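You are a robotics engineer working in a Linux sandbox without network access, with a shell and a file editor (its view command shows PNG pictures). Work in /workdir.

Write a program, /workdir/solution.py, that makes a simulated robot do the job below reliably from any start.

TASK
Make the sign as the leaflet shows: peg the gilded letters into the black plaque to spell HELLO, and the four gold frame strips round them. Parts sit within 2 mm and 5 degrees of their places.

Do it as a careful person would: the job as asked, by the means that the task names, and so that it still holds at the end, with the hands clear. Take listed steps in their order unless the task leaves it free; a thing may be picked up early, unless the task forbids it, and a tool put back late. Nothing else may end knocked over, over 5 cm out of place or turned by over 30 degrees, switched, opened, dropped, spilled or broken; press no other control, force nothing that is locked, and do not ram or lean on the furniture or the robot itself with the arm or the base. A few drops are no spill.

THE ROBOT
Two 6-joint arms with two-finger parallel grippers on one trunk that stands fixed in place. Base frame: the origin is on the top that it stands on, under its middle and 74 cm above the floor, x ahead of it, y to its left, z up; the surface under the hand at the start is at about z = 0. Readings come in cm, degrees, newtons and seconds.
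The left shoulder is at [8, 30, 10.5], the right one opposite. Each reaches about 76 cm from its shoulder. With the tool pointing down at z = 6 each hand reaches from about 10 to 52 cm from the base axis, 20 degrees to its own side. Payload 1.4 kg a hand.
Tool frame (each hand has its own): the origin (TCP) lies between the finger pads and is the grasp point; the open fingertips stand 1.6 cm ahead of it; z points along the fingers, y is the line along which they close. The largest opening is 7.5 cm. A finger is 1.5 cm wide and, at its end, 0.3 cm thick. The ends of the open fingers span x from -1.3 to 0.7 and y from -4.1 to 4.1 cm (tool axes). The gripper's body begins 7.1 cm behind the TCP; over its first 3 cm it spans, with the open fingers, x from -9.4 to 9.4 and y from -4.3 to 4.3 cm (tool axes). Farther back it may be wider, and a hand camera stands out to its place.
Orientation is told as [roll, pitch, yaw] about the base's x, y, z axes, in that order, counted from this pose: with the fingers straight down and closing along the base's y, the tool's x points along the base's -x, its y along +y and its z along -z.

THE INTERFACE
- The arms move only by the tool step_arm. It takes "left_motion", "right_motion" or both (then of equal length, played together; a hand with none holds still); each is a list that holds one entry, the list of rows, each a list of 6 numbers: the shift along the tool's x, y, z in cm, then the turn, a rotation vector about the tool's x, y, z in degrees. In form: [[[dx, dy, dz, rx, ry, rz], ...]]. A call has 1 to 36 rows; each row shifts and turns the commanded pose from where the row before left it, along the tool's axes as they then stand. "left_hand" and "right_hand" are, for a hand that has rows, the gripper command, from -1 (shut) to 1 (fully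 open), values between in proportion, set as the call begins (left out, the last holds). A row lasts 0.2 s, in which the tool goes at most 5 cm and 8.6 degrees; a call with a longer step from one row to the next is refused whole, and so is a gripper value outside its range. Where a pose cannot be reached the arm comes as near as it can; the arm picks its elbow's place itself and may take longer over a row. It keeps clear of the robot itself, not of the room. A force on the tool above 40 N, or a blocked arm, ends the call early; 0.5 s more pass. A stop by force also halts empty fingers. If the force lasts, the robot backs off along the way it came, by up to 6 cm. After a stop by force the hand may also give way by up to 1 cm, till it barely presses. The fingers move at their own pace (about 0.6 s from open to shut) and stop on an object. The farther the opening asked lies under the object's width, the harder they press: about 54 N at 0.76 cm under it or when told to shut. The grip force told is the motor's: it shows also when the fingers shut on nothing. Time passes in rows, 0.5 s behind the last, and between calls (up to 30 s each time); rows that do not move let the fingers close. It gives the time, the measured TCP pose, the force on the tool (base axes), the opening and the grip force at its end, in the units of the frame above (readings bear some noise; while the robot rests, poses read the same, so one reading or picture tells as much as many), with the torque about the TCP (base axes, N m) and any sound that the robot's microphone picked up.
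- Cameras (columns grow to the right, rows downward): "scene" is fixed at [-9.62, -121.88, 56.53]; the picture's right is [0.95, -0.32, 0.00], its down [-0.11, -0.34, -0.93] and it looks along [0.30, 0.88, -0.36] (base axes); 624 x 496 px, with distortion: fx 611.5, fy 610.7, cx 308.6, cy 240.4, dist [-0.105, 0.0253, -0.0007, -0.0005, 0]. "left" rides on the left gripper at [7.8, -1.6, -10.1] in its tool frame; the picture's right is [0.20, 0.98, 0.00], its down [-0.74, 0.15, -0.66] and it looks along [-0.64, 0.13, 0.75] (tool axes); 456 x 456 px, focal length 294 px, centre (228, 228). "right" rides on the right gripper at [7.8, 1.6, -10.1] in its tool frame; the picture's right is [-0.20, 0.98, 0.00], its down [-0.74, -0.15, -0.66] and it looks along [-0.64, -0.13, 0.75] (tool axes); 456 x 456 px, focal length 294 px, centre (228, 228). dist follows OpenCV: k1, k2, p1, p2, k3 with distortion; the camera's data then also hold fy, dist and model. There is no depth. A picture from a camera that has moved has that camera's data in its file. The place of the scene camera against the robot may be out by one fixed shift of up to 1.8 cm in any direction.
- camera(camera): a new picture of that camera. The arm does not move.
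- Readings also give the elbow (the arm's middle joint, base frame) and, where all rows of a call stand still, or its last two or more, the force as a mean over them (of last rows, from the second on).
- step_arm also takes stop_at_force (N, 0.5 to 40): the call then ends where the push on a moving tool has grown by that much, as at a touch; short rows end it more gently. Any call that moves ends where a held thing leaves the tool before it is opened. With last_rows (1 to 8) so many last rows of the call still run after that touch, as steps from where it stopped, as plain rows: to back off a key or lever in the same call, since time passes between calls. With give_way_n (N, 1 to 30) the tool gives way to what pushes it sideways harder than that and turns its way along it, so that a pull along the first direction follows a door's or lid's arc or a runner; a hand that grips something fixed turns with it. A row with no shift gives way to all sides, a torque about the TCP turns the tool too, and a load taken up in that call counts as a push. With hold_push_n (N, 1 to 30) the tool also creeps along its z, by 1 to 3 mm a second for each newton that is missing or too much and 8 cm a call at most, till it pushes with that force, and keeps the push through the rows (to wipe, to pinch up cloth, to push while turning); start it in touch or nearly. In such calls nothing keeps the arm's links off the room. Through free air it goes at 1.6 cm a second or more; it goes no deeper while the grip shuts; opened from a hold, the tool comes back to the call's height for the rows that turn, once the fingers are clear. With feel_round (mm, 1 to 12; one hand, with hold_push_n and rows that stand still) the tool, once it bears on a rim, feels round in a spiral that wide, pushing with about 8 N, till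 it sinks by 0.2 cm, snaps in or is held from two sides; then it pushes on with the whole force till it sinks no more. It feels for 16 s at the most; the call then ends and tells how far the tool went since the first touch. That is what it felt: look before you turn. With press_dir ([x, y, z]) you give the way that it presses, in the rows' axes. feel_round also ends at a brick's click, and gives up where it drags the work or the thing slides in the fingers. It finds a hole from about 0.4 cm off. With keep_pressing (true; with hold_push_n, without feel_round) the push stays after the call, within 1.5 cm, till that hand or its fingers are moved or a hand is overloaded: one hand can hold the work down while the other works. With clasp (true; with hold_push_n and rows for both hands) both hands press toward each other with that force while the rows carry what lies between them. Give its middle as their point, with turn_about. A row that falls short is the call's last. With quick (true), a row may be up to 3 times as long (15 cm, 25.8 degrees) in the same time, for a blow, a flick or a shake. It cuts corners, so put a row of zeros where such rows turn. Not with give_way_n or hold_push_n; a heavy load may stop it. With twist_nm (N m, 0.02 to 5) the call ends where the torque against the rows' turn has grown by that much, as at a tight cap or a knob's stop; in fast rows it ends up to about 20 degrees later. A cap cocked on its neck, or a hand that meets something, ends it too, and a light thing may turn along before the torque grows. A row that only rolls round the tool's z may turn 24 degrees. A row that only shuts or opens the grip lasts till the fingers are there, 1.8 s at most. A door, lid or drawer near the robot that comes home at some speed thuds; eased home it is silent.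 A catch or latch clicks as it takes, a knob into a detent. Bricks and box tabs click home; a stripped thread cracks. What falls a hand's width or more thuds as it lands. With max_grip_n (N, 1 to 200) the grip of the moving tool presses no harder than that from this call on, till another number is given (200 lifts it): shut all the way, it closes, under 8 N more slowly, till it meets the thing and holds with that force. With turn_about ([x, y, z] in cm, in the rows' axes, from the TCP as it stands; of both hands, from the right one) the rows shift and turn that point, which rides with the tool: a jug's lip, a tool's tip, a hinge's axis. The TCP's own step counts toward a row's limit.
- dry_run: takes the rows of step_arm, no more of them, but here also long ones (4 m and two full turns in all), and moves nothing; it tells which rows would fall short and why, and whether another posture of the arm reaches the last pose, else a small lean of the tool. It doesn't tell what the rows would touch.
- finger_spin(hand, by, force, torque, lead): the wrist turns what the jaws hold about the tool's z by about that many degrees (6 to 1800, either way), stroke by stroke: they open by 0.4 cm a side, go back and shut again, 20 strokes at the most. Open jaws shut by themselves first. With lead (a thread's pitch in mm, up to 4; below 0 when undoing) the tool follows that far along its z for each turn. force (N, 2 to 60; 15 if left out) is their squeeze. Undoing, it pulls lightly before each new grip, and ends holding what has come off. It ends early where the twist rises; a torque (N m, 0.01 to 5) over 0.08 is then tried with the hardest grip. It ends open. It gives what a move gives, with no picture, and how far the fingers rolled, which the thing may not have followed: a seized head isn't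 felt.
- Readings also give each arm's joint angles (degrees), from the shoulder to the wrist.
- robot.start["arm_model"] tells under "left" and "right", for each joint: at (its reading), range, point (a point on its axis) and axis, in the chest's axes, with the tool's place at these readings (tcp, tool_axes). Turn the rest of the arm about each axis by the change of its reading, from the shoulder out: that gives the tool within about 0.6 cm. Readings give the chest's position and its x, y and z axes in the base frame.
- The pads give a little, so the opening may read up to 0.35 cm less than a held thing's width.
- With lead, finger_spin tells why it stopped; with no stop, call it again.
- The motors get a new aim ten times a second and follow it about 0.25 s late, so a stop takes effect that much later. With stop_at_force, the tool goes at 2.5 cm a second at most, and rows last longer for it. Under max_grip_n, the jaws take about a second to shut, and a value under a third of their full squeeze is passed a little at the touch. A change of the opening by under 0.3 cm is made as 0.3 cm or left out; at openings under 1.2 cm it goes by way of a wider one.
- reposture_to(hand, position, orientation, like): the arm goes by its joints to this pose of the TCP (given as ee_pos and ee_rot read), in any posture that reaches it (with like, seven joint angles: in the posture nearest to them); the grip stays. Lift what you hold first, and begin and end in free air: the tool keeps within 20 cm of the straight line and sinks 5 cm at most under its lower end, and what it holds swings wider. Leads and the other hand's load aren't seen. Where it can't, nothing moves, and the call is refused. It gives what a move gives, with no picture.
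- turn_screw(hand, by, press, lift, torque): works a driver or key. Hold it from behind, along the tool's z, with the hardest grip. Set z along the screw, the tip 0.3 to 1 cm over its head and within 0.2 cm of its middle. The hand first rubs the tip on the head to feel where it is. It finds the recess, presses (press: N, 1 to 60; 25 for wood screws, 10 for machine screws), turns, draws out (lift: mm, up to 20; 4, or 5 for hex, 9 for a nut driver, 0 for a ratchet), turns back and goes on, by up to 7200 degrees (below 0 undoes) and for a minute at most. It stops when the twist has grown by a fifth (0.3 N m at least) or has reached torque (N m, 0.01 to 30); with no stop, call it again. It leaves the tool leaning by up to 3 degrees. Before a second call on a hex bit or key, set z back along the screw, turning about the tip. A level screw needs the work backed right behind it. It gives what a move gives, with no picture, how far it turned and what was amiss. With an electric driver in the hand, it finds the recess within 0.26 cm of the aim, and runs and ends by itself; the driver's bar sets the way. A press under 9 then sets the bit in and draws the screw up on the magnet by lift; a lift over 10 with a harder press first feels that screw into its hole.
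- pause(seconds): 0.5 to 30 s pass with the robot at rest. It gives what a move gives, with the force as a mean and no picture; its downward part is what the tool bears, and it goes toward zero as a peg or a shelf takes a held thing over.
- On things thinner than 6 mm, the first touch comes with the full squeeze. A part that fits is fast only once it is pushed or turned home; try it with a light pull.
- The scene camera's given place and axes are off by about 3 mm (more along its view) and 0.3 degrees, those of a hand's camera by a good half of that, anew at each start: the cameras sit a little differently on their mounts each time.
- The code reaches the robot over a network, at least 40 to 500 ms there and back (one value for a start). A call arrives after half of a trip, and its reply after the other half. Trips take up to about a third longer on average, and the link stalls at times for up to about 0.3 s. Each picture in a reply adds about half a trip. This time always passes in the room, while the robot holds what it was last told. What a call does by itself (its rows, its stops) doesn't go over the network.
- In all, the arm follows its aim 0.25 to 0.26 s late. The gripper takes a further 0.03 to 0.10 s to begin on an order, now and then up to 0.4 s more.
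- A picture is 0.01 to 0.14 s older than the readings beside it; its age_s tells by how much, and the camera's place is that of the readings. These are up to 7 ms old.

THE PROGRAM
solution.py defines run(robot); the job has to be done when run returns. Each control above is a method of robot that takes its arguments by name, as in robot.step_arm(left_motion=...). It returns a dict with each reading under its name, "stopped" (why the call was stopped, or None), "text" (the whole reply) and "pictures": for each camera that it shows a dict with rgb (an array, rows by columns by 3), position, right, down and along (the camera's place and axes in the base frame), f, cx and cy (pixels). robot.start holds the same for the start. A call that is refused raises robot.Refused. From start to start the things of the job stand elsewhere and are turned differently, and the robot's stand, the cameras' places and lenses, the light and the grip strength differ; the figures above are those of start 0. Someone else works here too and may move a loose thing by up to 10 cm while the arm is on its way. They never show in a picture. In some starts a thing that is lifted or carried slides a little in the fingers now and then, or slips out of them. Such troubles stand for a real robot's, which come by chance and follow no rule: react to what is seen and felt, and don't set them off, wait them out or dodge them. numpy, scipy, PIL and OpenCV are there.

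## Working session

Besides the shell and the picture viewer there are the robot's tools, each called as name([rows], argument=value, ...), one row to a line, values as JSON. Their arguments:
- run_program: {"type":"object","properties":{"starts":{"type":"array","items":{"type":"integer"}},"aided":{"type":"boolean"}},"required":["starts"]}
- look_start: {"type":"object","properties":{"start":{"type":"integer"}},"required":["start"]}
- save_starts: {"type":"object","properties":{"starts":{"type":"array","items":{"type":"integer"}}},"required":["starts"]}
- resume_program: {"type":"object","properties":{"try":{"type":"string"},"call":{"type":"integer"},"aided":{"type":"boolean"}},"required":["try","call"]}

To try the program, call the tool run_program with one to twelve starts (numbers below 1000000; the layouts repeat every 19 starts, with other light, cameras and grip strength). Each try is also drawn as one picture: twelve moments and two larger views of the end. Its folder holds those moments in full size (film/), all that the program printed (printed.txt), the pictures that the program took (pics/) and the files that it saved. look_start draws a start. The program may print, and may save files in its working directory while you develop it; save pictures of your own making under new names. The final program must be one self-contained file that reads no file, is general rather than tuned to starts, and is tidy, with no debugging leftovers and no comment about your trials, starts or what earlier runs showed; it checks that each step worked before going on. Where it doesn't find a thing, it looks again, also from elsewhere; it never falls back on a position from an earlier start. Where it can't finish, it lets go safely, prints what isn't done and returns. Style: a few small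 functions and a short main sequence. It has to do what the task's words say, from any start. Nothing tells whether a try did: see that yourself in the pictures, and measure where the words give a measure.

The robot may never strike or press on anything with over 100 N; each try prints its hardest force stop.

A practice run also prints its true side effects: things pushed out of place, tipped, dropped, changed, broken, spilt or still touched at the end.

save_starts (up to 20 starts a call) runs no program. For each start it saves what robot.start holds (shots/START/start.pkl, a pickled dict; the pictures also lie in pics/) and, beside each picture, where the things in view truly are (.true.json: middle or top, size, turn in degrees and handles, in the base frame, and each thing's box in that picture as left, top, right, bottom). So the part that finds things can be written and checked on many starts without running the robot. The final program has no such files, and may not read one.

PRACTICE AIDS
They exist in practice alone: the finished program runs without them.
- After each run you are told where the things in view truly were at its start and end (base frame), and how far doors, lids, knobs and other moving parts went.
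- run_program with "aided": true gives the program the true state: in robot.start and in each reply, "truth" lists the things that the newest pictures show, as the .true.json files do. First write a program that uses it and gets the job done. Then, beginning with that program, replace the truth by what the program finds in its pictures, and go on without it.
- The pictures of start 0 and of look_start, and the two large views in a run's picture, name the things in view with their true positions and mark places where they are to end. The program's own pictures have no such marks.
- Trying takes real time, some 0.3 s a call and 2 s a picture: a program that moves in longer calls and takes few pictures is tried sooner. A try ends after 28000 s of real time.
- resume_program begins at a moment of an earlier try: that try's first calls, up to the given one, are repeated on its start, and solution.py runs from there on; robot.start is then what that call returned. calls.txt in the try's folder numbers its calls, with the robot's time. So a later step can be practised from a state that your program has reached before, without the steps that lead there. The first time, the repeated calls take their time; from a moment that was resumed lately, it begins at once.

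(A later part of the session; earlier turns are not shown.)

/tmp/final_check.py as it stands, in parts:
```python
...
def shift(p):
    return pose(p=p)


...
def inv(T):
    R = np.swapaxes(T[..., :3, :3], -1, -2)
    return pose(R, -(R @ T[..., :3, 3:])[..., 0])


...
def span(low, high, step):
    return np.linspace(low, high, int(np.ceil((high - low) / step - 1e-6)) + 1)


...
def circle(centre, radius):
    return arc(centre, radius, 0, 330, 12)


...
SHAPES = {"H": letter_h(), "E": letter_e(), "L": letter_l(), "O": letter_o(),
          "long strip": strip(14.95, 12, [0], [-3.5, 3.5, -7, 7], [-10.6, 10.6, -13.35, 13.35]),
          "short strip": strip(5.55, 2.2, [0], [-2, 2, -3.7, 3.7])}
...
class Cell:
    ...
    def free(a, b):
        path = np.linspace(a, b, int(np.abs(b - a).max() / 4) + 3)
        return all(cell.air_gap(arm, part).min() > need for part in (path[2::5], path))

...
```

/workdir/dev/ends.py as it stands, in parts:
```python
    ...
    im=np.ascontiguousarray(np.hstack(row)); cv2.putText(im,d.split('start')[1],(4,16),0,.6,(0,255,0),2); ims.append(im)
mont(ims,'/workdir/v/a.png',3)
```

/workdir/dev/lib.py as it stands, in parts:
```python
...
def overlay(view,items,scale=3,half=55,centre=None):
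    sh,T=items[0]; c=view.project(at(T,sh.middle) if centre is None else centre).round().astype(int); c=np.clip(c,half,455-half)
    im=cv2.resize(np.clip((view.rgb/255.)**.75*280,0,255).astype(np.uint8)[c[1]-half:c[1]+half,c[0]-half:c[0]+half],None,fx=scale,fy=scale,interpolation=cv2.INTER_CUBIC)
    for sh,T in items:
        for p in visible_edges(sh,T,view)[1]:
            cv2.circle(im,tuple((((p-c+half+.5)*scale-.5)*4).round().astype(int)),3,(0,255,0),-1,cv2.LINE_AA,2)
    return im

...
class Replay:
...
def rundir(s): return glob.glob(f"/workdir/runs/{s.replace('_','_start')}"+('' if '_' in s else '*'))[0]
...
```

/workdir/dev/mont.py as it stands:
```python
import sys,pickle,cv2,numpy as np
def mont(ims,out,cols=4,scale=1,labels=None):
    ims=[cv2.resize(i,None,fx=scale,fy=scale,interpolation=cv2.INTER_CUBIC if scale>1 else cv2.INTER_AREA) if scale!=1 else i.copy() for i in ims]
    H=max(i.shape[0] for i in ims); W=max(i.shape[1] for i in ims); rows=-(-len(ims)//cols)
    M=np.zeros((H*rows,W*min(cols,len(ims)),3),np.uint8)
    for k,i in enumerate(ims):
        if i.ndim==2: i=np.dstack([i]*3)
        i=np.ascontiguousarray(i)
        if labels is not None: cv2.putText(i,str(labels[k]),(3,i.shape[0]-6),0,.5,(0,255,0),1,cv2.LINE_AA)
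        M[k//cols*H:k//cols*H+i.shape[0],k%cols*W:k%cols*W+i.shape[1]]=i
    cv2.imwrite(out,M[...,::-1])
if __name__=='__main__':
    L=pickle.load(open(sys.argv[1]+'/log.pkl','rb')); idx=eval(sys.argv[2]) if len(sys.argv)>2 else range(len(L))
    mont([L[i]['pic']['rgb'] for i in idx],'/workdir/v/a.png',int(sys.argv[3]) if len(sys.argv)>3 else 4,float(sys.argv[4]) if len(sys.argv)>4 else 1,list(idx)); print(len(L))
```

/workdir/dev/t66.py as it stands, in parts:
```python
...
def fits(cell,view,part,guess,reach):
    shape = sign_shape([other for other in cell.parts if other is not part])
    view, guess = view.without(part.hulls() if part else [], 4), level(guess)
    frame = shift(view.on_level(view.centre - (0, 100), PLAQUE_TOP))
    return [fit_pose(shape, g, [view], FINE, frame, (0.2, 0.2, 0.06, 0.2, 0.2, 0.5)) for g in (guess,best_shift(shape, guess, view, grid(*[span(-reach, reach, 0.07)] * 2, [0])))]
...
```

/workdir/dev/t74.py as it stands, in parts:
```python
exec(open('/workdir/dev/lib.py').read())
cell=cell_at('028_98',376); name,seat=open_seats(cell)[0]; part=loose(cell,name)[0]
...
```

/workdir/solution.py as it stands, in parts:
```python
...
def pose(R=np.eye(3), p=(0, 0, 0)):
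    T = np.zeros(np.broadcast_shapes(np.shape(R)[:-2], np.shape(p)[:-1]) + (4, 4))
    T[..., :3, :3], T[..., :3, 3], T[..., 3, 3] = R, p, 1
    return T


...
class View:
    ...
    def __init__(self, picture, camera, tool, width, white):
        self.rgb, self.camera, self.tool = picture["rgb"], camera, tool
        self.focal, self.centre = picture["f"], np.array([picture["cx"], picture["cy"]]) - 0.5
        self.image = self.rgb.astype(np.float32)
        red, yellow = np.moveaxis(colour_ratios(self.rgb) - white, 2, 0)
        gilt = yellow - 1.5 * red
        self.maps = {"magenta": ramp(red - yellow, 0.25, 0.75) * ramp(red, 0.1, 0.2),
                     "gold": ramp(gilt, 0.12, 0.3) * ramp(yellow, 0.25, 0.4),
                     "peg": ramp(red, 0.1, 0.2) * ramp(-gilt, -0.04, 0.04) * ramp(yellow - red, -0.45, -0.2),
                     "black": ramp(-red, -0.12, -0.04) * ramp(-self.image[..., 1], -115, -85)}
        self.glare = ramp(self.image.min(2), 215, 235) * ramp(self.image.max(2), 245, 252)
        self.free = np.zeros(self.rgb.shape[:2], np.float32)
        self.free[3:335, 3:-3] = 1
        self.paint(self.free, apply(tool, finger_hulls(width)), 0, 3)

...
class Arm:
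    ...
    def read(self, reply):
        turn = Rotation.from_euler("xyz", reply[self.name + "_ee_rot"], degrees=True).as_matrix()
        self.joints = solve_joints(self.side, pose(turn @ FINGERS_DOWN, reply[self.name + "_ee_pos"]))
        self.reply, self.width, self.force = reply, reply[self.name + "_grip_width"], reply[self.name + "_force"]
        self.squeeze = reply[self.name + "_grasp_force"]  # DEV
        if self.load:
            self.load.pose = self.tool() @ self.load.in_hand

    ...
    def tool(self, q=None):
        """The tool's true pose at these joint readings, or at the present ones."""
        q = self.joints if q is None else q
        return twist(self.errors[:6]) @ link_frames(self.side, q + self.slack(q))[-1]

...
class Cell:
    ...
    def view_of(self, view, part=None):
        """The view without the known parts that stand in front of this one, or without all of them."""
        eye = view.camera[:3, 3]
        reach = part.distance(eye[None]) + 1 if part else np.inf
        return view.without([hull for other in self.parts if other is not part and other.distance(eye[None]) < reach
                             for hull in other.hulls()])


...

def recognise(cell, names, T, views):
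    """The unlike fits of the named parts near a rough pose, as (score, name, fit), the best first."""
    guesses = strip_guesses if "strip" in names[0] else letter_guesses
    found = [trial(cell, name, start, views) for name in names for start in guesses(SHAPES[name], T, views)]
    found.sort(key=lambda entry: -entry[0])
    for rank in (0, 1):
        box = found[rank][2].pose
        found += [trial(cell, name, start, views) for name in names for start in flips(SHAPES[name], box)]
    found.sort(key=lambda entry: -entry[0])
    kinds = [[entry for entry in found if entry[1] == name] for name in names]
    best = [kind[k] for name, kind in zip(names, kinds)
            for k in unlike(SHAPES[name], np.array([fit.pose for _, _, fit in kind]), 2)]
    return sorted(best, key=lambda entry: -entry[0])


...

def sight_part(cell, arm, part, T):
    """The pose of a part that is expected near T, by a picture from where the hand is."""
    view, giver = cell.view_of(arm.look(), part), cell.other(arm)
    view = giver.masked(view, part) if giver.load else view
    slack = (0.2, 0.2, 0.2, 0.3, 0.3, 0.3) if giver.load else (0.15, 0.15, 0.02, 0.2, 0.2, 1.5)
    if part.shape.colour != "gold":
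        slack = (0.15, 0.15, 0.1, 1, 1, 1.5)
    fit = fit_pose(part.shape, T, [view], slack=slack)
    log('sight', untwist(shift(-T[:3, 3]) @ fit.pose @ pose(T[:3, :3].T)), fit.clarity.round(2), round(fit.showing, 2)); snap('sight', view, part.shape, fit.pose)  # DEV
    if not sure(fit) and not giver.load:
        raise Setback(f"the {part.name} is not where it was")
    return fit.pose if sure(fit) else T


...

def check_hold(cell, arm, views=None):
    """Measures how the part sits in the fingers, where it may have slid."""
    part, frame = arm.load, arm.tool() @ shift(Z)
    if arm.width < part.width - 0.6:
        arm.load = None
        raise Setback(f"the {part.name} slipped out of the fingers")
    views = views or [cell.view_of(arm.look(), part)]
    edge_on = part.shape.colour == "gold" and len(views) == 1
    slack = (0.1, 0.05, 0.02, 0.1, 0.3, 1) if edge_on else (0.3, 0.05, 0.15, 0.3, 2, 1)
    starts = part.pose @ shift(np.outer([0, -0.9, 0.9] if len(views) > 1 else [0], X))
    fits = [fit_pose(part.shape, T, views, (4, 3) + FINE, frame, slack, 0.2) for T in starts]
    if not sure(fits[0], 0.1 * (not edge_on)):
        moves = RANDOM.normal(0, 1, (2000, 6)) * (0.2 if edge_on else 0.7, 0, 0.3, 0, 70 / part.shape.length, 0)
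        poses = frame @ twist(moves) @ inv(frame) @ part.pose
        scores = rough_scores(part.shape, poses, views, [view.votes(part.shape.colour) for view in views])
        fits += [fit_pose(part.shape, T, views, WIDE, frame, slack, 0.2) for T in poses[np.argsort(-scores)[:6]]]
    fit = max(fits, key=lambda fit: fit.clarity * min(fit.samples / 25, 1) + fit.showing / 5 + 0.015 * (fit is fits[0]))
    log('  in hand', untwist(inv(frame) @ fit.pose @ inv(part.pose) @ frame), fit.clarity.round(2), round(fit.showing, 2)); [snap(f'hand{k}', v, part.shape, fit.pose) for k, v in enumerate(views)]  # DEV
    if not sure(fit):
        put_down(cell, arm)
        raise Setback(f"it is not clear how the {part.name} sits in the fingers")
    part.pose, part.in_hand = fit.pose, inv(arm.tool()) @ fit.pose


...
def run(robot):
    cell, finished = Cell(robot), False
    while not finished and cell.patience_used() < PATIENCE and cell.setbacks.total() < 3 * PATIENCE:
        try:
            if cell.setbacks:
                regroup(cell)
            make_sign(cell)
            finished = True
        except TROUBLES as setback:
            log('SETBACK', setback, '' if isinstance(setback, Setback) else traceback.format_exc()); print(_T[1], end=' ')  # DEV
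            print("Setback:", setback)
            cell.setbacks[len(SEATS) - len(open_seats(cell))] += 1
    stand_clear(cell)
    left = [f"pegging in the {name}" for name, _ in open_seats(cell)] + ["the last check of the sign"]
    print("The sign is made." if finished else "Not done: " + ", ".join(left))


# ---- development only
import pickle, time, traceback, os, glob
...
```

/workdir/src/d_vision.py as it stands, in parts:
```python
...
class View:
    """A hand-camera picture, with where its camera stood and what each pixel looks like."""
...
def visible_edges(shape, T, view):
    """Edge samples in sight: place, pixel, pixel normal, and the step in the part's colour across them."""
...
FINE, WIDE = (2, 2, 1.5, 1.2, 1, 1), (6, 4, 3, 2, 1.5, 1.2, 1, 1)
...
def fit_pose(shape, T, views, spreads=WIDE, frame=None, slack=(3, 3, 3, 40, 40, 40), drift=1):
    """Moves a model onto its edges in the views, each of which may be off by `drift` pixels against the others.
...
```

```bash
cd /workdir && nproc && free -g && df -h /workdir | tail -1 && ls runs | awk -F_ '{print $1}' | uniq -c | tr '\n' ';' && ls runs/036_start100 | head -50 | tr '\n' ' ' && ls dev | tr '\n' ' ' && cat dev/build.sh dev/final.sh && tail -1 runs/036_start100/log.txt
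```

```text
2
               total        used        free      shared  buff/cache   available
Mem:               3           0           3           0           0           3
Swap:              0           0           0
/dev/vda        252G  7.6G   74G  10% /
      1 002;      1 003;      1 005;      1 006;      3 007;      1 008;      1 009;      1 010;      1 011;      3 012;      1 013;      1 014;      1 015;      6 016;      1 017;      1 018;      4 019;      1 020;     12 021;     12 022;     12 023;      1 024;      1 025;     12 026;      1 027;     12 028;      1 029;      1 030;      1 031;      1 032;      1 033;      1 034;      1 035;     12 036;      1 037;      1 038;      1 039;     12 040;      7 041;      1 042;calls.txt cp_167.pkl cp_184.pkl cp_197.pkl cp_211.pkl cp_223.pkl cp_240.pkl cp_253.pkl cp_273.pkl cp_285.pkl cp_304.pkl cp_316.pkl cp_345.pkl cp_358.pkl cp_387.pkl cp_400.pkl cp_415.pkl cp_446.pkl cp_459.pkl cp_496.pkl cp_527.pkl cp_56.pkl film film.png log.txt pics printed.txt rec.pkl snap solution.py build.sh e1.py e2.py e3.py ed.py ends.py ex.py fake.py final.sh final_040.py hook.py kin.py lay.py lib.py lint.py mkinsp.py mont.py p1.py p10.py p11.py p12.py p13.py p14.py p15.py p16.py p17.py p18.py p19.py p2.py p20.py p21.py p22.py p23.py p24.py p25.py p26.py p27.py p3.py p4.py p5.py p6.py p7.py p8.py p9.py plansim.py res3.py sn.py stats.py t1.py t10.py t11.py t12.py t13.py t14.py t15.py t16.py t17.py t18.py t19.py t2.py t20.py t21.py t22.py t23.py t24.py t25.py t26.py t27.py t28.py t29.py t3.py t30.py t31.py t32.py t33.py t4.py t40.py t41.py t42.py t43.py t44.py t45.py t46.py t47.py t5.py t50.py t51.py t52.py t53.py t54.py t55.py t56.py t57.py t58.py t59.py t6.py t60.py t61.py t62.py t63.py t64.py t65.py t66.py t67.py t68.py t69.py t7.py t70.py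 t71.py t72.py t73.py t74.py t8.py t9.py x1.py x2.py x3.py x4.py x_slide.py x_stop.py x_stretch.py #!/bin/bash
# [R="dir call"] dev/build.sh [experiment.py] : src/* + experiment + recorder -> solution.py  (R = resume from a checkpoint)
cd /workdir; cat src/*.py "$@" dev/hook.py > solution.py
if [ -n "$R" ]; then set -- $R; echo "RESUME = ('$1', $2)" >> solution.py; fi
python -m py_compile solution.py && wc -l solution.py
#!/bin/bash
# dev/final.sh [out] : src/* without the '# DEV' lines -> solution.py
cd /workdir; python - "${1:-solution.py}" <<'P'
import glob,sys,re
parts=[''.join(l for l in open(f) if not l.rstrip().endswith('# DEV')).strip('\n') for f in sorted(glob.glob('src/*.py'))]
open(sys.argv[1],'w').write('\n\n\n'.join(parts)+'\n')
P
python -m py_compile "${1:-solution.py}" && python dev/lint.py "${1:-solution.py}"
[537 968] cpu 110
```

```bash
cd /workdir && cat src/b*.py src/e*.py
```

```text
# ------------------------------------------------------------------------------------------- parts
# A part's frame lies in its underside, x along the word and z up; the plaque's lies in its top.

THICK, PEG_LENGTH, PEG_RADIUS, HOLE_RADIUS = 1.4, 0.8, 0.28, 0.33
LETTER_PEGS = [(-1.25, 1.95), (1.25, -1.95)]
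HALF_TURN = pose(rot(180 * Z))


def rectangle(x0, y0, x1, y1):
    return [(x0, y0), (x1, y0), (x1, y1), (x0, y1)]


def arc(centre, radius, start, stop, count):
    turns = np.radians(np.linspace(start, stop, count))
    return [(centre[0] + radius * np.cos(t), centre[1] + radius * np.sin(t)) for t in turns]


def circle(centre, radius):
    return arc(centre, radius, 0, 330, 12)


def prism_edges(loop, low, high, step):
    """Samples along the edges of an extruded outline: point, tangent, left and right face normal."""
    loop = np.c_[loop, np.zeros(len(loop))]
    sides = np.roll(loop, -1, 0) - loop
    normals = np.cross(unit(sides), Z)
    rows = []
    for corner, side, normal, before in zip(loop, sides, normals, np.roll(normals, 1, 0)):
        rise = (high - low) * Z
        for start, along, left, right in ((corner + high * Z, side, Z, normal), (corner + low * Z, side, normal, -Z),
                                          (corner + low * Z, rise, before, normal)):
            count = max(1, round(norm(along) / step))
            rows += [(start + along * (k + 0.5) / count, unit(along), left, right) for k in range(count)]
    return np.array(rows)


class Prism:
    """A convex outline extruded along z."""

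    def __init__(self, outline, low, high):
        flat = np.c_[outline, np.zeros(len(outline))]
        normals = np.cross(unit(np.roll(flat, -1, 0) - flat), Z)
        self.corners = np.vstack([flat + low * Z, flat + high * Z])
        self.normals = np.vstack([normals, Z, -Z])
        self.offsets = np.r_[(normals * flat).sum(1), high, -low]

    def moved(self, T):
        other = copy.copy(self)
        other.corners, other.normals = apply(T, self.corners), self.normals @ T[:3, :3].T
        other.offsets = self.offsets + other.normals @ T[:3, 3]
        return other

    def distance(self, points):
        return (points @ self.normals.T - self.offsets).max(-1)

    def hides(self, points, eye):
        """Whether the prism stands between each point and the eye."""
        gap = self.offsets - 0.01 - points @ self.normals.T
        rate = (eye - points) @ self.normals.T
        reach = gap / np.where(np.abs(rate) < 1e-9, 1e-9, rate)
        return np.where(rate < 0, reach, 0).max(1) < np.where(rate < 0, 1, reach).min(1)


class Shape:
    """A flat part: its outlines, the same cut into convex pieces, its pegs and where to pinch it.

    A pinch is (x, y, closing axis, width); the first `firm` of them are good for pegging the part in.
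    """

    def __init__(self, colour, loops, pieces, pegs, pinches=(), firm=0, symmetric=False, heights=(0, THICK)):
        self.colour, self.pinches, self.firm = colour, pinches, firm
        self.twins = [pose(), HALF_TURN] if symmetric else [pose()]
        self.pegs = np.array([(x, y, -PEG_LENGTH) for x, y in pegs])
        self.body = [Prism(piece, *heights) for piece in pieces]
        self.dowels = [Prism(circle(peg, PEG_RADIUS), -PEG_LENGTH, 0) for peg in pegs]
        self.corners = np.vstack([prism.corners for prism in self.body + self.dowels])
        self.length = np.ptp(self.corners, axis=0).max()
        self.middle = np.mean(heights) * Z
        self.edges = np.vstack([prism_edges(loop, *heights, 0.25 if self.length < 20 else 0.4) for loop in loops]
                               + [prism_edges(circle(peg, PEG_RADIUS), -PEG_LENGTH, 0, 0.25) for peg in pegs])
        self.patches, self.areas = self.surface(loops, *heights)
        self.skin = np.vstack([self.edges[::2, 0], self.corners[::2]])

    def distance(self, points):
        return np.min([prism.distance(points) for prism in self.body + self.dowels], 0)

    def surface(self, loops, low, high):
        """Small patches that make up the body's faces: their middles, and their normals times their areas."""
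        cells = grid(*[span(a + 0.28, b - 0.28, 0.65) for a, b in zip(self.corners.min(0), self.corners.max(0))][:2])
        cells = np.c_[cells, np.full(len(cells), (low + high) / 2)]
        cells = cells[self.distance(cells) < 0] * (1, 1, 0)
        area = sum(cv2.contourArea(np.float32(loop), True) for loop in loops) / len(cells)
        rows = [(cell + z * Z, area * way * Z) for cell in cells for z, way in ((low, -1), (high, 1))]
        for loop in loops:
            for a, b in zip(np.c_[loop, np.zeros(len(loop))], np.roll(np.c_[loop, np.zeros(len(loop))], -1, 0)):
                count = int(norm(b - a) / 0.7) + 1
                rows += [(a + (b - a) * (k + 0.5) / count + (low + part * (high - low)) * Z,
                          np.cross(b - a, Z) * (high - low) / 2 / count) for k in range(count) for part in (0.25, 0.75)]
        return np.moveaxis(np.float32(rows), 1, 0)


def letter_h():
    half = [(-1.8, -2.5), (-0.7, -2.5), (-0.7, -0.55), (0.7, -0.55), (0.7, -2.5), (1.8, -2.5)]
    pieces = [rectangle(-1.8, -2.5, -0.7, 2.5), rectangle(0.7, -2.5, 1.8, 2.5), rectangle(-1, -0.55, 1, 0.55)]
    pinches = [(0, 0, X, 3.6), (-1.25, 0, Y, 5), (1.25, 0, Y, 5), (0, 1.7, X, 3.6), (0, -1.7, X, 3.6),
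               (1.25, 1.7, Z, THICK), (-1.25, -1.7, Z, THICK), (1.25, 0, Z, THICK), (-1.25, 0, Z, THICK)]
    return Shape("magenta", [half + [(-x, -y) for x, y in half]], pieces, LETTER_PEGS, pinches, 3, True)


def letter_e():
    half = [(-1.8, -2.5), (1.8, -2.5), (1.8, -1.4), (-0.7, -1.4), (-0.7, -0.55), (1.2, -0.55)]
    pieces = [rectangle(-1.8, -2.5, -0.7, 2.5), rectangle(-1.8, -2.5, 1.8, -1.4), rectangle(-1.8, 1.4, 1.8, 2.5),
              rectangle(-1.8, -0.55, 1.2, 0.55)]
    pinches = [(0, 0, Y, 5), (-1.1, 0, Y, 5), (1.1, 0, Y, 5), (0, 1.95, X, 3.6), (0, -1.95, X, 3.6),
               (1.1, 1.95, Z, THICK), (-1.25, -1.8, Z, THICK), (-1.25, 0, Z, THICK)]
    return Shape("magenta", [half + [(x, -y) for x, y in half[::-1]]], pieces, LETTER_PEGS, pinches, 3)


def letter_l():
    loop = [(-1.8, -2.5), (1.8, -2.5), (1.8, -1.4), (-0.7, -1.4), (-0.7, 2.5), (-1.8, 2.5)]
    pieces = [rectangle(-1.8, -2.5, -0.7, 2.5), rectangle(-1.8, -2.5, 1.8, -1.4)]
    pinches = [(-1.25, 0.5, X, 1.1), (-1.25, 0, Y, 5), (-1.25, 1.7, X, 1.1), (1.1, -1.95, Y, 1.1),
               (0, -1.95, X, 3.6), (-1.25, -1.8, Z, THICK), (-1.25, 0, Z, THICK)]
    return Shape("magenta", [loop], pieces, LETTER_PEGS, pinches, 2)


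def letter_o():
    half = arc((1, 1.7), 0.8, 0, 90, 5) + arc((-1, 1.7), 0.8, 90, 180, 5)
    cap = half + [(-1.8, 1.4), (1.8, 1.4)]
    pieces = [cap, [(-x, -y) for x, y in cap], rectangle(-1.8, -1.7, -0.7, 1.7), rectangle(0.7, -1.7, 1.8, 1.7)]
    loops = [half + [(-x, -y) for x, y in half], rectangle(-0.7, -1.4, 0.7, 1.4)[::-1]]
    pinches = [(0, 0, Y, 5), (0, 0, X, 3.6), (0, 1.2, X, 3.6), (0, -1.2, X, 3.6),
               (0.4, 1.95, Z, THICK), (-0.4, -1.95, Z, THICK), (1.25, 0, Z, THICK), (-1.25, 0, Z, THICK)]
    return Shape("magenta", loops, pieces, LETTER_PEGS, pinches, 2, True)


def strip(half, peg, firm, other, ends=()):
    """A mitred strip with its long side toward +y; it is pinched at the `firm` and `other` places, or by its `ends`.

    Its edges are rounded, so it looks a shade slimmer than it is.
    """
    loop = [(1.21 - half, -0.58), (half - 1.21, -0.58), (half - 0.05, 0.58), (0.05 - half, 0.58)]
    pinches = [(x, 0, axis, width) for places in (firm + other, ends) for axis, width in ((Y, 1.2), (Z, THICK))
               for x in places if axis is Y or abs(abs(x) - peg) > 1.3]
    return Shape("gold", [loop], [loop], [(-peg, 0), (peg, 0)], pinches, len(firm), heights=(0.02, THICK - 0.02))


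SHAPES = {"H": letter_h(), "E": letter_e(), "L": letter_l(), "O": letter_o(),
          "long strip": strip(14.95, 12, [0], [-3.5, 3.5, -7, 7], [-10.6, 10.6, -13.35, 13.35]),
          "short strip": strip(5.55, 2.2, [0], [-2, 2, -3.7, 3.7])}
SEATS = [(name, shift((4.8 * (k - 2), 0, 0))) for k, name in enumerate("HELLO")]
SEATS += [(name, pose(rot(turn * Z)) @ shift(out * Y))
          for name, out, turns in (("long strip", 5, (0, 180)), ("short strip", 14.4, (90, 270))) for turn in turns]
KIT = collections.Counter(name for name, _ in SEATS)
HOLES = np.vstack([apply(seat, SHAPES[name].pegs) * (1, 1, 0) for name, seat in SEATS])
PLAQUE = Shape("black", [rectangle(-15, -5.6, 15, 5.6)], [rectangle(-15, -5.6, 15, 5.6)], [], heights=(-1.3, 0))
PLAQUE_TOP = 2.4


class Part:
    """A letter or strip: its pose, its pose in the tool's frame while held, and its seat once pegged in."""

    def __init__(self, name, T):
        self.name, self.shape, self.pose = name, SHAPES[name], T
        self.in_hand = self.width = self.seat = None

    def hulls(self):
        return [apply(self.pose, prism.corners) for prism in self.shape.body + self.shape.dowels]

    def distance(self, points):
        return self.shape.distance(apply(inv(self.pose), points))


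def sign_shape(parts):
    """The plaque with the rims of its holes and the parts that are pegged into it, as one shape."""
    sign = copy.copy(PLAQUE)
    rims = np.vstack([prism_edges(circle(hole, HOLE_RADIUS)[::-1], -1, 0, 9)[::3] for hole in HOLES])
    edges = [PLAQUE.edges, rims]
    for part in parts:
        if part.seat is not None:
            edges.append(part.shape.edges @ part.seat[:3, :3].T + np.outer([1, 0, 0, 0], part.seat[:3, 3]))
            sign.body = sign.body + [prism.moved(part.seat) for prism in part.shape.body]
    sign.edges = np.vstack(edges)
    return sign


# ------------------------------------------------------------------------------------------- robot

FRICTION = np.array([0.06, 0.15, 0.14, 0.45, 0.6, 0.57])
# How far an arm may differ from its drawing: base pose, joint zeros, sag per N m and camera mount.
DOUBT = np.repeat([0.7, 0.5, 2, 0.5, 0.15, 0.3, 0.2], [3, 3, 6, 4, 2, 1, 3])


def between(start, goal, count):
    """Poses along the straight way from one pose to another, without the first."""
    parts = np.arange(1, count + 1)[:, None] / count
    return pose(start[:3, :3] @ rot(parts * rotvec(inv(start) @ goal)), start[:3, 3] + parts * (goal - start)[:3, 3])


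class Arm:
    """One arm: what its motors read, where that truly puts the hand, and its moves."""

    def __init__(self, robot, name, side):
        self.robot, self.name, self.side = robot, name, side
        self.errors, self.load = np.zeros(len(DOUBT)), None
        self.read(robot.start)
        self.command = self.joints
        picture = robot.start["pictures"][name]
        axes = np.transpose([picture[key] for key in ("right", "down", "along")])
        self.mount = inv(self.tool()) @ pose(rot(rotvec(axes)), picture["position"])
        self.white = white_point(picture["rgb"])

    def read(self, reply):
        turn = Rotation.from_euler("xyz", reply[self.name + "_ee_rot"], degrees=True).as_matrix()
        self.joints = solve_joints(self.side, pose(turn @ FINGERS_DOWN, reply[self.name + "_ee_pos"]))
        self.reply, self.width, self.force = reply, reply[self.name + "_grip_width"], reply[self.name + "_force"]
        self.squeeze = reply[self.name + "_grasp_force"]  # DEV
        if self.load:
            self.load.pose = self.tool() @ self.load.in_hand

    def slack(self, q):
        return self.errors[6:12] + joint_loads(q) * np.r_[0, self.errors[12:16], 0]

    def tool(self, q=None):
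        """The tool's true pose at these joint readings, or at the present ones."""
        q = self.joints if q is None else q
        return twist(self.errors[:6]) @ link_frames(self.side, q + self.slack(q))[-1]

    def camera(self):
        """The camera's true pose in the tool's frame."""
        return self.mount @ twist(self.errors[16:])

    def joints_for(self, T):
        """The joint readings at which the tool truly has this pose."""
        q = solve_joints(self.side, inv(twist(self.errors[:6])) @ T)
        return q - self.slack(q - self.slack(q))

    def attainable(self, T):
        """The pose, with the fingers leaning outward as far as the wrist's limit demands."""
        across = unit(np.cross(T[:3, 3] - (6, 30 * self.side, 0), Z))
        leaned = pose(rot(np.c_[0:30] * across) @ T[:3, :3], T[:3, 3])
        return leaned[np.argmax(joint_margin(self.joints_for(leaned), SPARE) > 0.5)]

    def look(self):
        picture, tool = self.robot.camera(camera=self.name)["pictures"][self.name], self.tool()
        return View(picture, tool @ self.camera(), tool, self.width, self.white)

    def play(self, path, **options):
        """Commands a row for each joint position; returns why the move was cut short, if it was.

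        Rows are relative, so the command is kept track of, and corrected by where free moves end.
        """
        tools, expected = link_frames(self.side, np.vstack([self.command, path]))[-1], self.joints
        rows = untwist(inv(tools[:-1]) @ tools[1:])
        for k in range(0, len(rows), 36):
            try:
                reply = self.robot.step_arm(**{self.name + "_motion": [rows[k:k + 36].tolist()]}, **options)
            except self.robot.Refused as refusal:
                raise Setback(str(refusal)) from refusal
            self.read(reply)
            if reply["stopped"] or "hold_push_n" in options:
                self.command = self.joints
                return reply["stopped"]
        for q in path:
            expected = np.clip(expected, q - FRICTION, q + FRICTION)
        error = 0 * expected if options else self.joints - expected
        self.command = path[-1] + error - 0.5 * np.clip(error, -FRICTION, FRICTION)

    def sweep(self, corners):
        """Moves through joint positions, at a pace that suits the load."""
        corners = np.vstack([self.command] + corners)
        fine = np.vstack([np.linspace(a, b, 100, endpoint=False) for a, b in zip(corners, corners[1:])] + [corners[-1]])
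        tools = link_frames(self.side, fine)[-1]
        steps = untwist(inv(tools[:-1]) @ tools[1:])
        rows = np.max([norm(steps[:, :3], axis=1) / 4, norm(steps[:, 3:], axis=1) / 7.5,
                       np.abs(np.diff(fine, axis=0)).max(1) / 9], 0) * (1.3 if self.load else 1)
        clock = np.r_[0, np.cumsum(rows)]
        count = int(clock[-1]) + 2
        ticks = np.r_[np.arange(count - 1) + 0.5, count - 1, count - 1] * clock[-1] / (count - 1)
        return self.play(np.transpose([np.interp(ticks, clock, column) for column in fine.T]))

    def glide(self, goal, step=1.0, **options):
        """Moves the tool in a straight line, leading each joint by its friction."""
        gap = untwist(inv(self.tool()) @ goal)
        count = int(max(norm(gap[:3]), norm(gap[3:]) / 4) / step) + 1
        path = self.joints_for(between(self.tool(), goal, count))
        leads = [self.command - self.joints]
        for change in np.diff(np.vstack([self.joints, path]), axis=0):
            way = np.sign(change)
            lead = way * np.clip(way * leads[-1], 0.8 * FRICTION, FRICTION + 0.6)
            leads.append(np.where(np.abs(change) > 0.06 / count, lead, leads[-1]))
        return self.play((path + leads[1:])[np.r_[:count, -1]], **options)

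    def ease_down(self, goal, aside):
        """Comes down on a pose, each joint arriving from the same side every time so that its play is taken up."""
        offsets = [aside + 0.9 * Z] * 3 + [aside + 0.5 * Z, aside / 2 + 0.2 * Z, 0 * Z, 0 * Z]
        path = self.joints_for(shift(offsets) @ goal)
        way = np.where(path[-1] - path[0] > -0.1, 1, -1)
        return self.play(path + way * FRICTION * np.c_[[0, -3, 0, 1, 1, 1, 1]])

    def reach(self, goal):
        """Moves the tool to the goal, nudging it until it is there; returns whether something holds it up."""
        stopped = self.glide(goal, 0.7, stop_at_force=18)
        for _ in range(6):
            if stopped or self.force @ goal[:3, 2] < -16:
                return True
            if norm(apply(self.tool() - goal, [0 * X, 3 * X, 3 * Y]), axis=1).max() < 0.15:
                break
            stopped = self.glide(goal)
        return False

    def open_to(self, width):
        self.play([self.command], **{self.name + "_hand": float(np.clip(2 * width / OPEN - 1, -1, 1))})

    def points(self, width=None):
        """Points on the hand and on what it holds, in the tool's frame."""
        points = hand_points(self.side, round(width or self.width, 1), 3)
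        return np.vstack([points, apply(self.load.in_hand, self.load.shape.skin[::3])]) if self.load else points

    def hulls(self):
        """The corners of the convex pieces of the hand."""
        boxes = [grid(*np.transpose(box)) for box in hand_boxes(self.side)]
        return [apply(self.tool(), hull) for hull in [*boxes, *finger_hulls(self.width)]]

    def masked(self, view, part):
        """Another camera's view, without the places at which this hand hides the part."""
        points = apply(part.pose, np.vstack([part.shape.skin, part.shape.patches]))
        lines = points[:, None] + unit(view.camera[:3, 3] - points)[:, None] * np.c_[0:14:0.35]
        local = apply(inv(self.tool()), lines)
        hidden = (np.minimum(finger_distance(local, self.width), body_distance(local, self.side)) < 0.1).any(1)
        return view.without(points[hidden, None] + grid(*[[-0.25, 0.25]] * 3), 2)

    def distance(self, points):
        """How far points are from this arm and what it holds."""
        frame = inv(self.tool())
        local = apply(frame, points.reshape(-1, 3)).astype(np.float32)
        centres, radii = arm_balls(self.side, self.joints + self.errors[6:12])
        gaps = [norm(local - ball, axis=1) - radius for ball, radius in zip(np.float32(apply(frame, centres)), radii)]
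        gaps += [body_distance(local, self.side), finger_distance(local, self.width)]
        if self.load:
            gaps.append(self.load.shape.distance(apply(inv(self.load.in_hand), local)))
        return np.min(gaps, 0).reshape(points.shape[:-1])
```

```bash
cd /workdir && mkdir -p v/ds && cat > dev/mkds.py <<'P'
"""Replays dev runs with their own source and keeps the inputs of strip fits."""
import sys,pickle,glob,time,os
exec(open('/workdir/dev/lib.py').read())
def pack(v): return dict(rgb=cv2.imencode('.png',v.rgb)[1],camera=v.camera,tool=v.tool,focal=v.focal,centre=v.centre,free=cv2.imencode('.png',np.uint8(v.free*255))[1],white=v.white)
for tag in sys.argv[1:]:
    d=rundir(tag); src=open(d+'/solution.py').read(); src=src[:src.index('# ---- development only')]
    src=src.replace('self.image = self.rgb.astype','self.white = white; self.image = self.rgb.astype')
    G={'__name__':'sol','log':lambda *a:None,'snap':lambda *a:None,'checkpoint':lambda *a:None,'_T':[0,0],'print':lambda *a,**k:None}
    import traceback; G['traceback']=traceback
    exec(compile(src,'sol','exec'),G); R=Replay(d); out=[]
    ch,rc,ih,sp=G['check_hold'],G['recognise'],G['is_home'],G['sight_part']
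    def check_hold(cell,arm,views=None):
        part=arm.load; rec=None
        if views and 'strip' in part.name: rec=dict(kind='hold',call=R.k,name=part.name,pose=part.pose.copy(),tool=arm.tool(),views=[pack(v) for v in views],pid=id(part)); out.append(rec)
        ch(cell,arm,views)
        if rec: rec['result']=part.pose.copy()
    def recognise(cell,names,T,views):
        r=rc(cell,names,T,views)
        if 'strip' in names[0]: out.append(dict(kind='rec',call=R.k,name=names[0],pose=T,views=[pack(v) for v in views],result=r[0][2].pose,score=r[0][0],board=cell.board,plaque=cell.plaque))
        return r
    def is_home(cell,part,seat,views):
        r=ih(cell,part,seat,views)
        if 'strip' in part.name: out.append(dict(kind='home',call=R.k,name=part.name,pose=cell.plaque@seat,views=[pack(cell.view_of(v,part)) for v in views],result=r))
        return r
    G.update(check_hold=check_hold,recognise=recognise,is_home=is_home); t=time.time()
    try: G['run'](R); end='end'
    except Diverged as e: end=f'diverged {e}'
    print(tag,end,R.k,len(R.R),len(out),round(time.time()-t),flush=True)
    pickle.dump(out,open(f'/workdir/v/ds/{tag}.pkl','wb'))
P
export OMP_NUM_THREADS=1 OPENBLAS_NUM_THREADS=1
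(python dev/mkds.py 042_130 &  python dev/mkds.py 036_100; wait)
```

```text
036_100 end 537 538 33 87
042_130 end 631 632 41 111
```

```bash
cd /workdir && export OMP_NUM_THREADS=1 OPENBLAS_NUM_THREADS=1
tags=$(ls runs | grep -E '^(036|028|026)_' | sed 's/_start/_/' | grep -v 036_100 | sort -r)
nohup python dev/mkds.py $tags > v/ds/log1.txt 2>&1 &
cat > dev/ds.py <<'P'
exec(open('/workdir/dev/lib.py').read())
def unpack(p):
    v=View(dict(rgb=cv2.imdecode(p['rgb'],1),f=p['focal'],cx=0,cy=0),p['camera'],p['tool'],7.5,p['white']); v.centre=p['centre']; v.free=np.float32(cv2.imdecode(p['free'],0)/255); return v
def load(tag): return pickle.load(open(f'/workdir/v/ds/{tag}.pkl','rb'))
P
cat > dev/t80.py <<'P'
exec(open('/workdir/dev/ds.py').read())
D=load('042_130'); ims=[]
for r in D:
    if r['kind']=='hold' and r['call'] in (417,420,426,429):
        views=[unpack(p) for p in r['views']]; sh=SHAPES[r['name']]
        for v in views: ims.append(overlay(v,[(sh,r['result'])],1,228))
        frame=r['tool']@shift(Z); 
        print(r['call'])
        for s in span(-2.4,2.4,0.6):
            f=fit_pose(sh,r['pose']@shift(s*X),views,(4,3)+FINE,frame,(0.3, 0.05, 0.15, 0.3, 2, 1),0.2)
            print('  ',round(s,1),(inv(r['pose'])@f.pose)[0,3].round(2),round(f.clarity,3),round(f.evidence,1),round(f.showing,2),f.samples)
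mont(ims,'/workdir/v/a.png',4)
P
python dev/t80.py
```

```text
Traceback (most recent call last):
  File "/workdir/dev/t80.py", line 6, in <module>
    for v in views: ims.append(overlay(v,[(sh,r['result'])],1,228))
                               ~~~~~~~^^^^^^^^^^^^^^^^^^^^^^^^^^^^
  File "<string>", line 8, in overlay
cv2.error: OpenCV(4.12.0) /io/opencv/modules/imgproc/src/resize.cpp:4208: error: (-215:Assertion failed) !ssize.empty() in function 'resize'
```

View /workdir/v/a.png

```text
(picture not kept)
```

```bash
cd /workdir && export OMP_NUM_THREADS=1 OPENBLAS_NUM_THREADS=1; cat >> dev/ds.py <<'P'
def full(v,sh,T,k=1.5):
    im=cv2.resize(np.uint8(v.rgb[:340]*(.6+.4*v.free[:340,:,None])),None,fx=k,fy=k,interpolation=cv2.INTER_CUBIC)
    for p in visible_edges(sh,T,v)[1]: cv2.circle(im,tuple((((p+.5)*k-.5)*4).round().astype(int)),3,(0,255,0),-1,cv2.LINE_AA,2)
    return im
P
sed -i "s/overlay(v,\[(sh,r\['result'\])\],1,228)/full(v,sh,r['result'])/; s/(417,420,426,429)/(417,426,429)/; s/a.png',4/a.png',2/" dev/t80.py; python dev/t80.py
```

```text
417
   -2.4 -2.4 0.728 21.4 0.76 145
   -1.8 -1.31 0.694 21.6 0.75 153
   -1.2 -1.27 0.697 21.8 0.75 154
   -0.6 -0.62 0.663 20.3 0.73 160
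   0.0 0.0 0.643 19.1 0.71 163
   0.6 0.6 0.631 18.5 0.7 169
   1.2 1.26 0.629 18.2 0.68 174
   1.8 1.84 0.608 16.9 0.66 176
   2.4 2.51 0.583 16.4 0.65 183
426
   -2.4 -2.35 0.705 20.7 0.82 129
   -1.8 -1.83 0.699 21.7 0.82 133
   -1.2 -1.07 0.701 23.5 0.82 139
   -0.6 -0.6 0.698 24.4 0.82 141
   0.0 -0.0 0.708 25.4 0.82 147
   0.6 0.67 0.685 25.5 0.81 152
   1.2 1.07 0.687 25.2 0.8 153
   1.8 1.72 0.667 24.1 0.78 160
   2.4 2.39 0.639 23.0 0.76 165
429
   -2.4 -2.32 0.707 20.9 0.82 130
   -1.8 -1.71 0.708 22.2 0.82 133
   -1.2 -1.09 0.722 23.8 0.82 140
   -0.6 -0.47 0.702 24.7 0.82 144
   0.0 0.02 0.704 25.3 0.82 146
   0.6 0.91 0.694 25.6 0.81 155
   1.2 1.0 0.677 25.2 0.8 154
   1.8 1.69 0.663 24.2 0.78 161
   2.4 2.47 0.627 22.6 0.76 165
```

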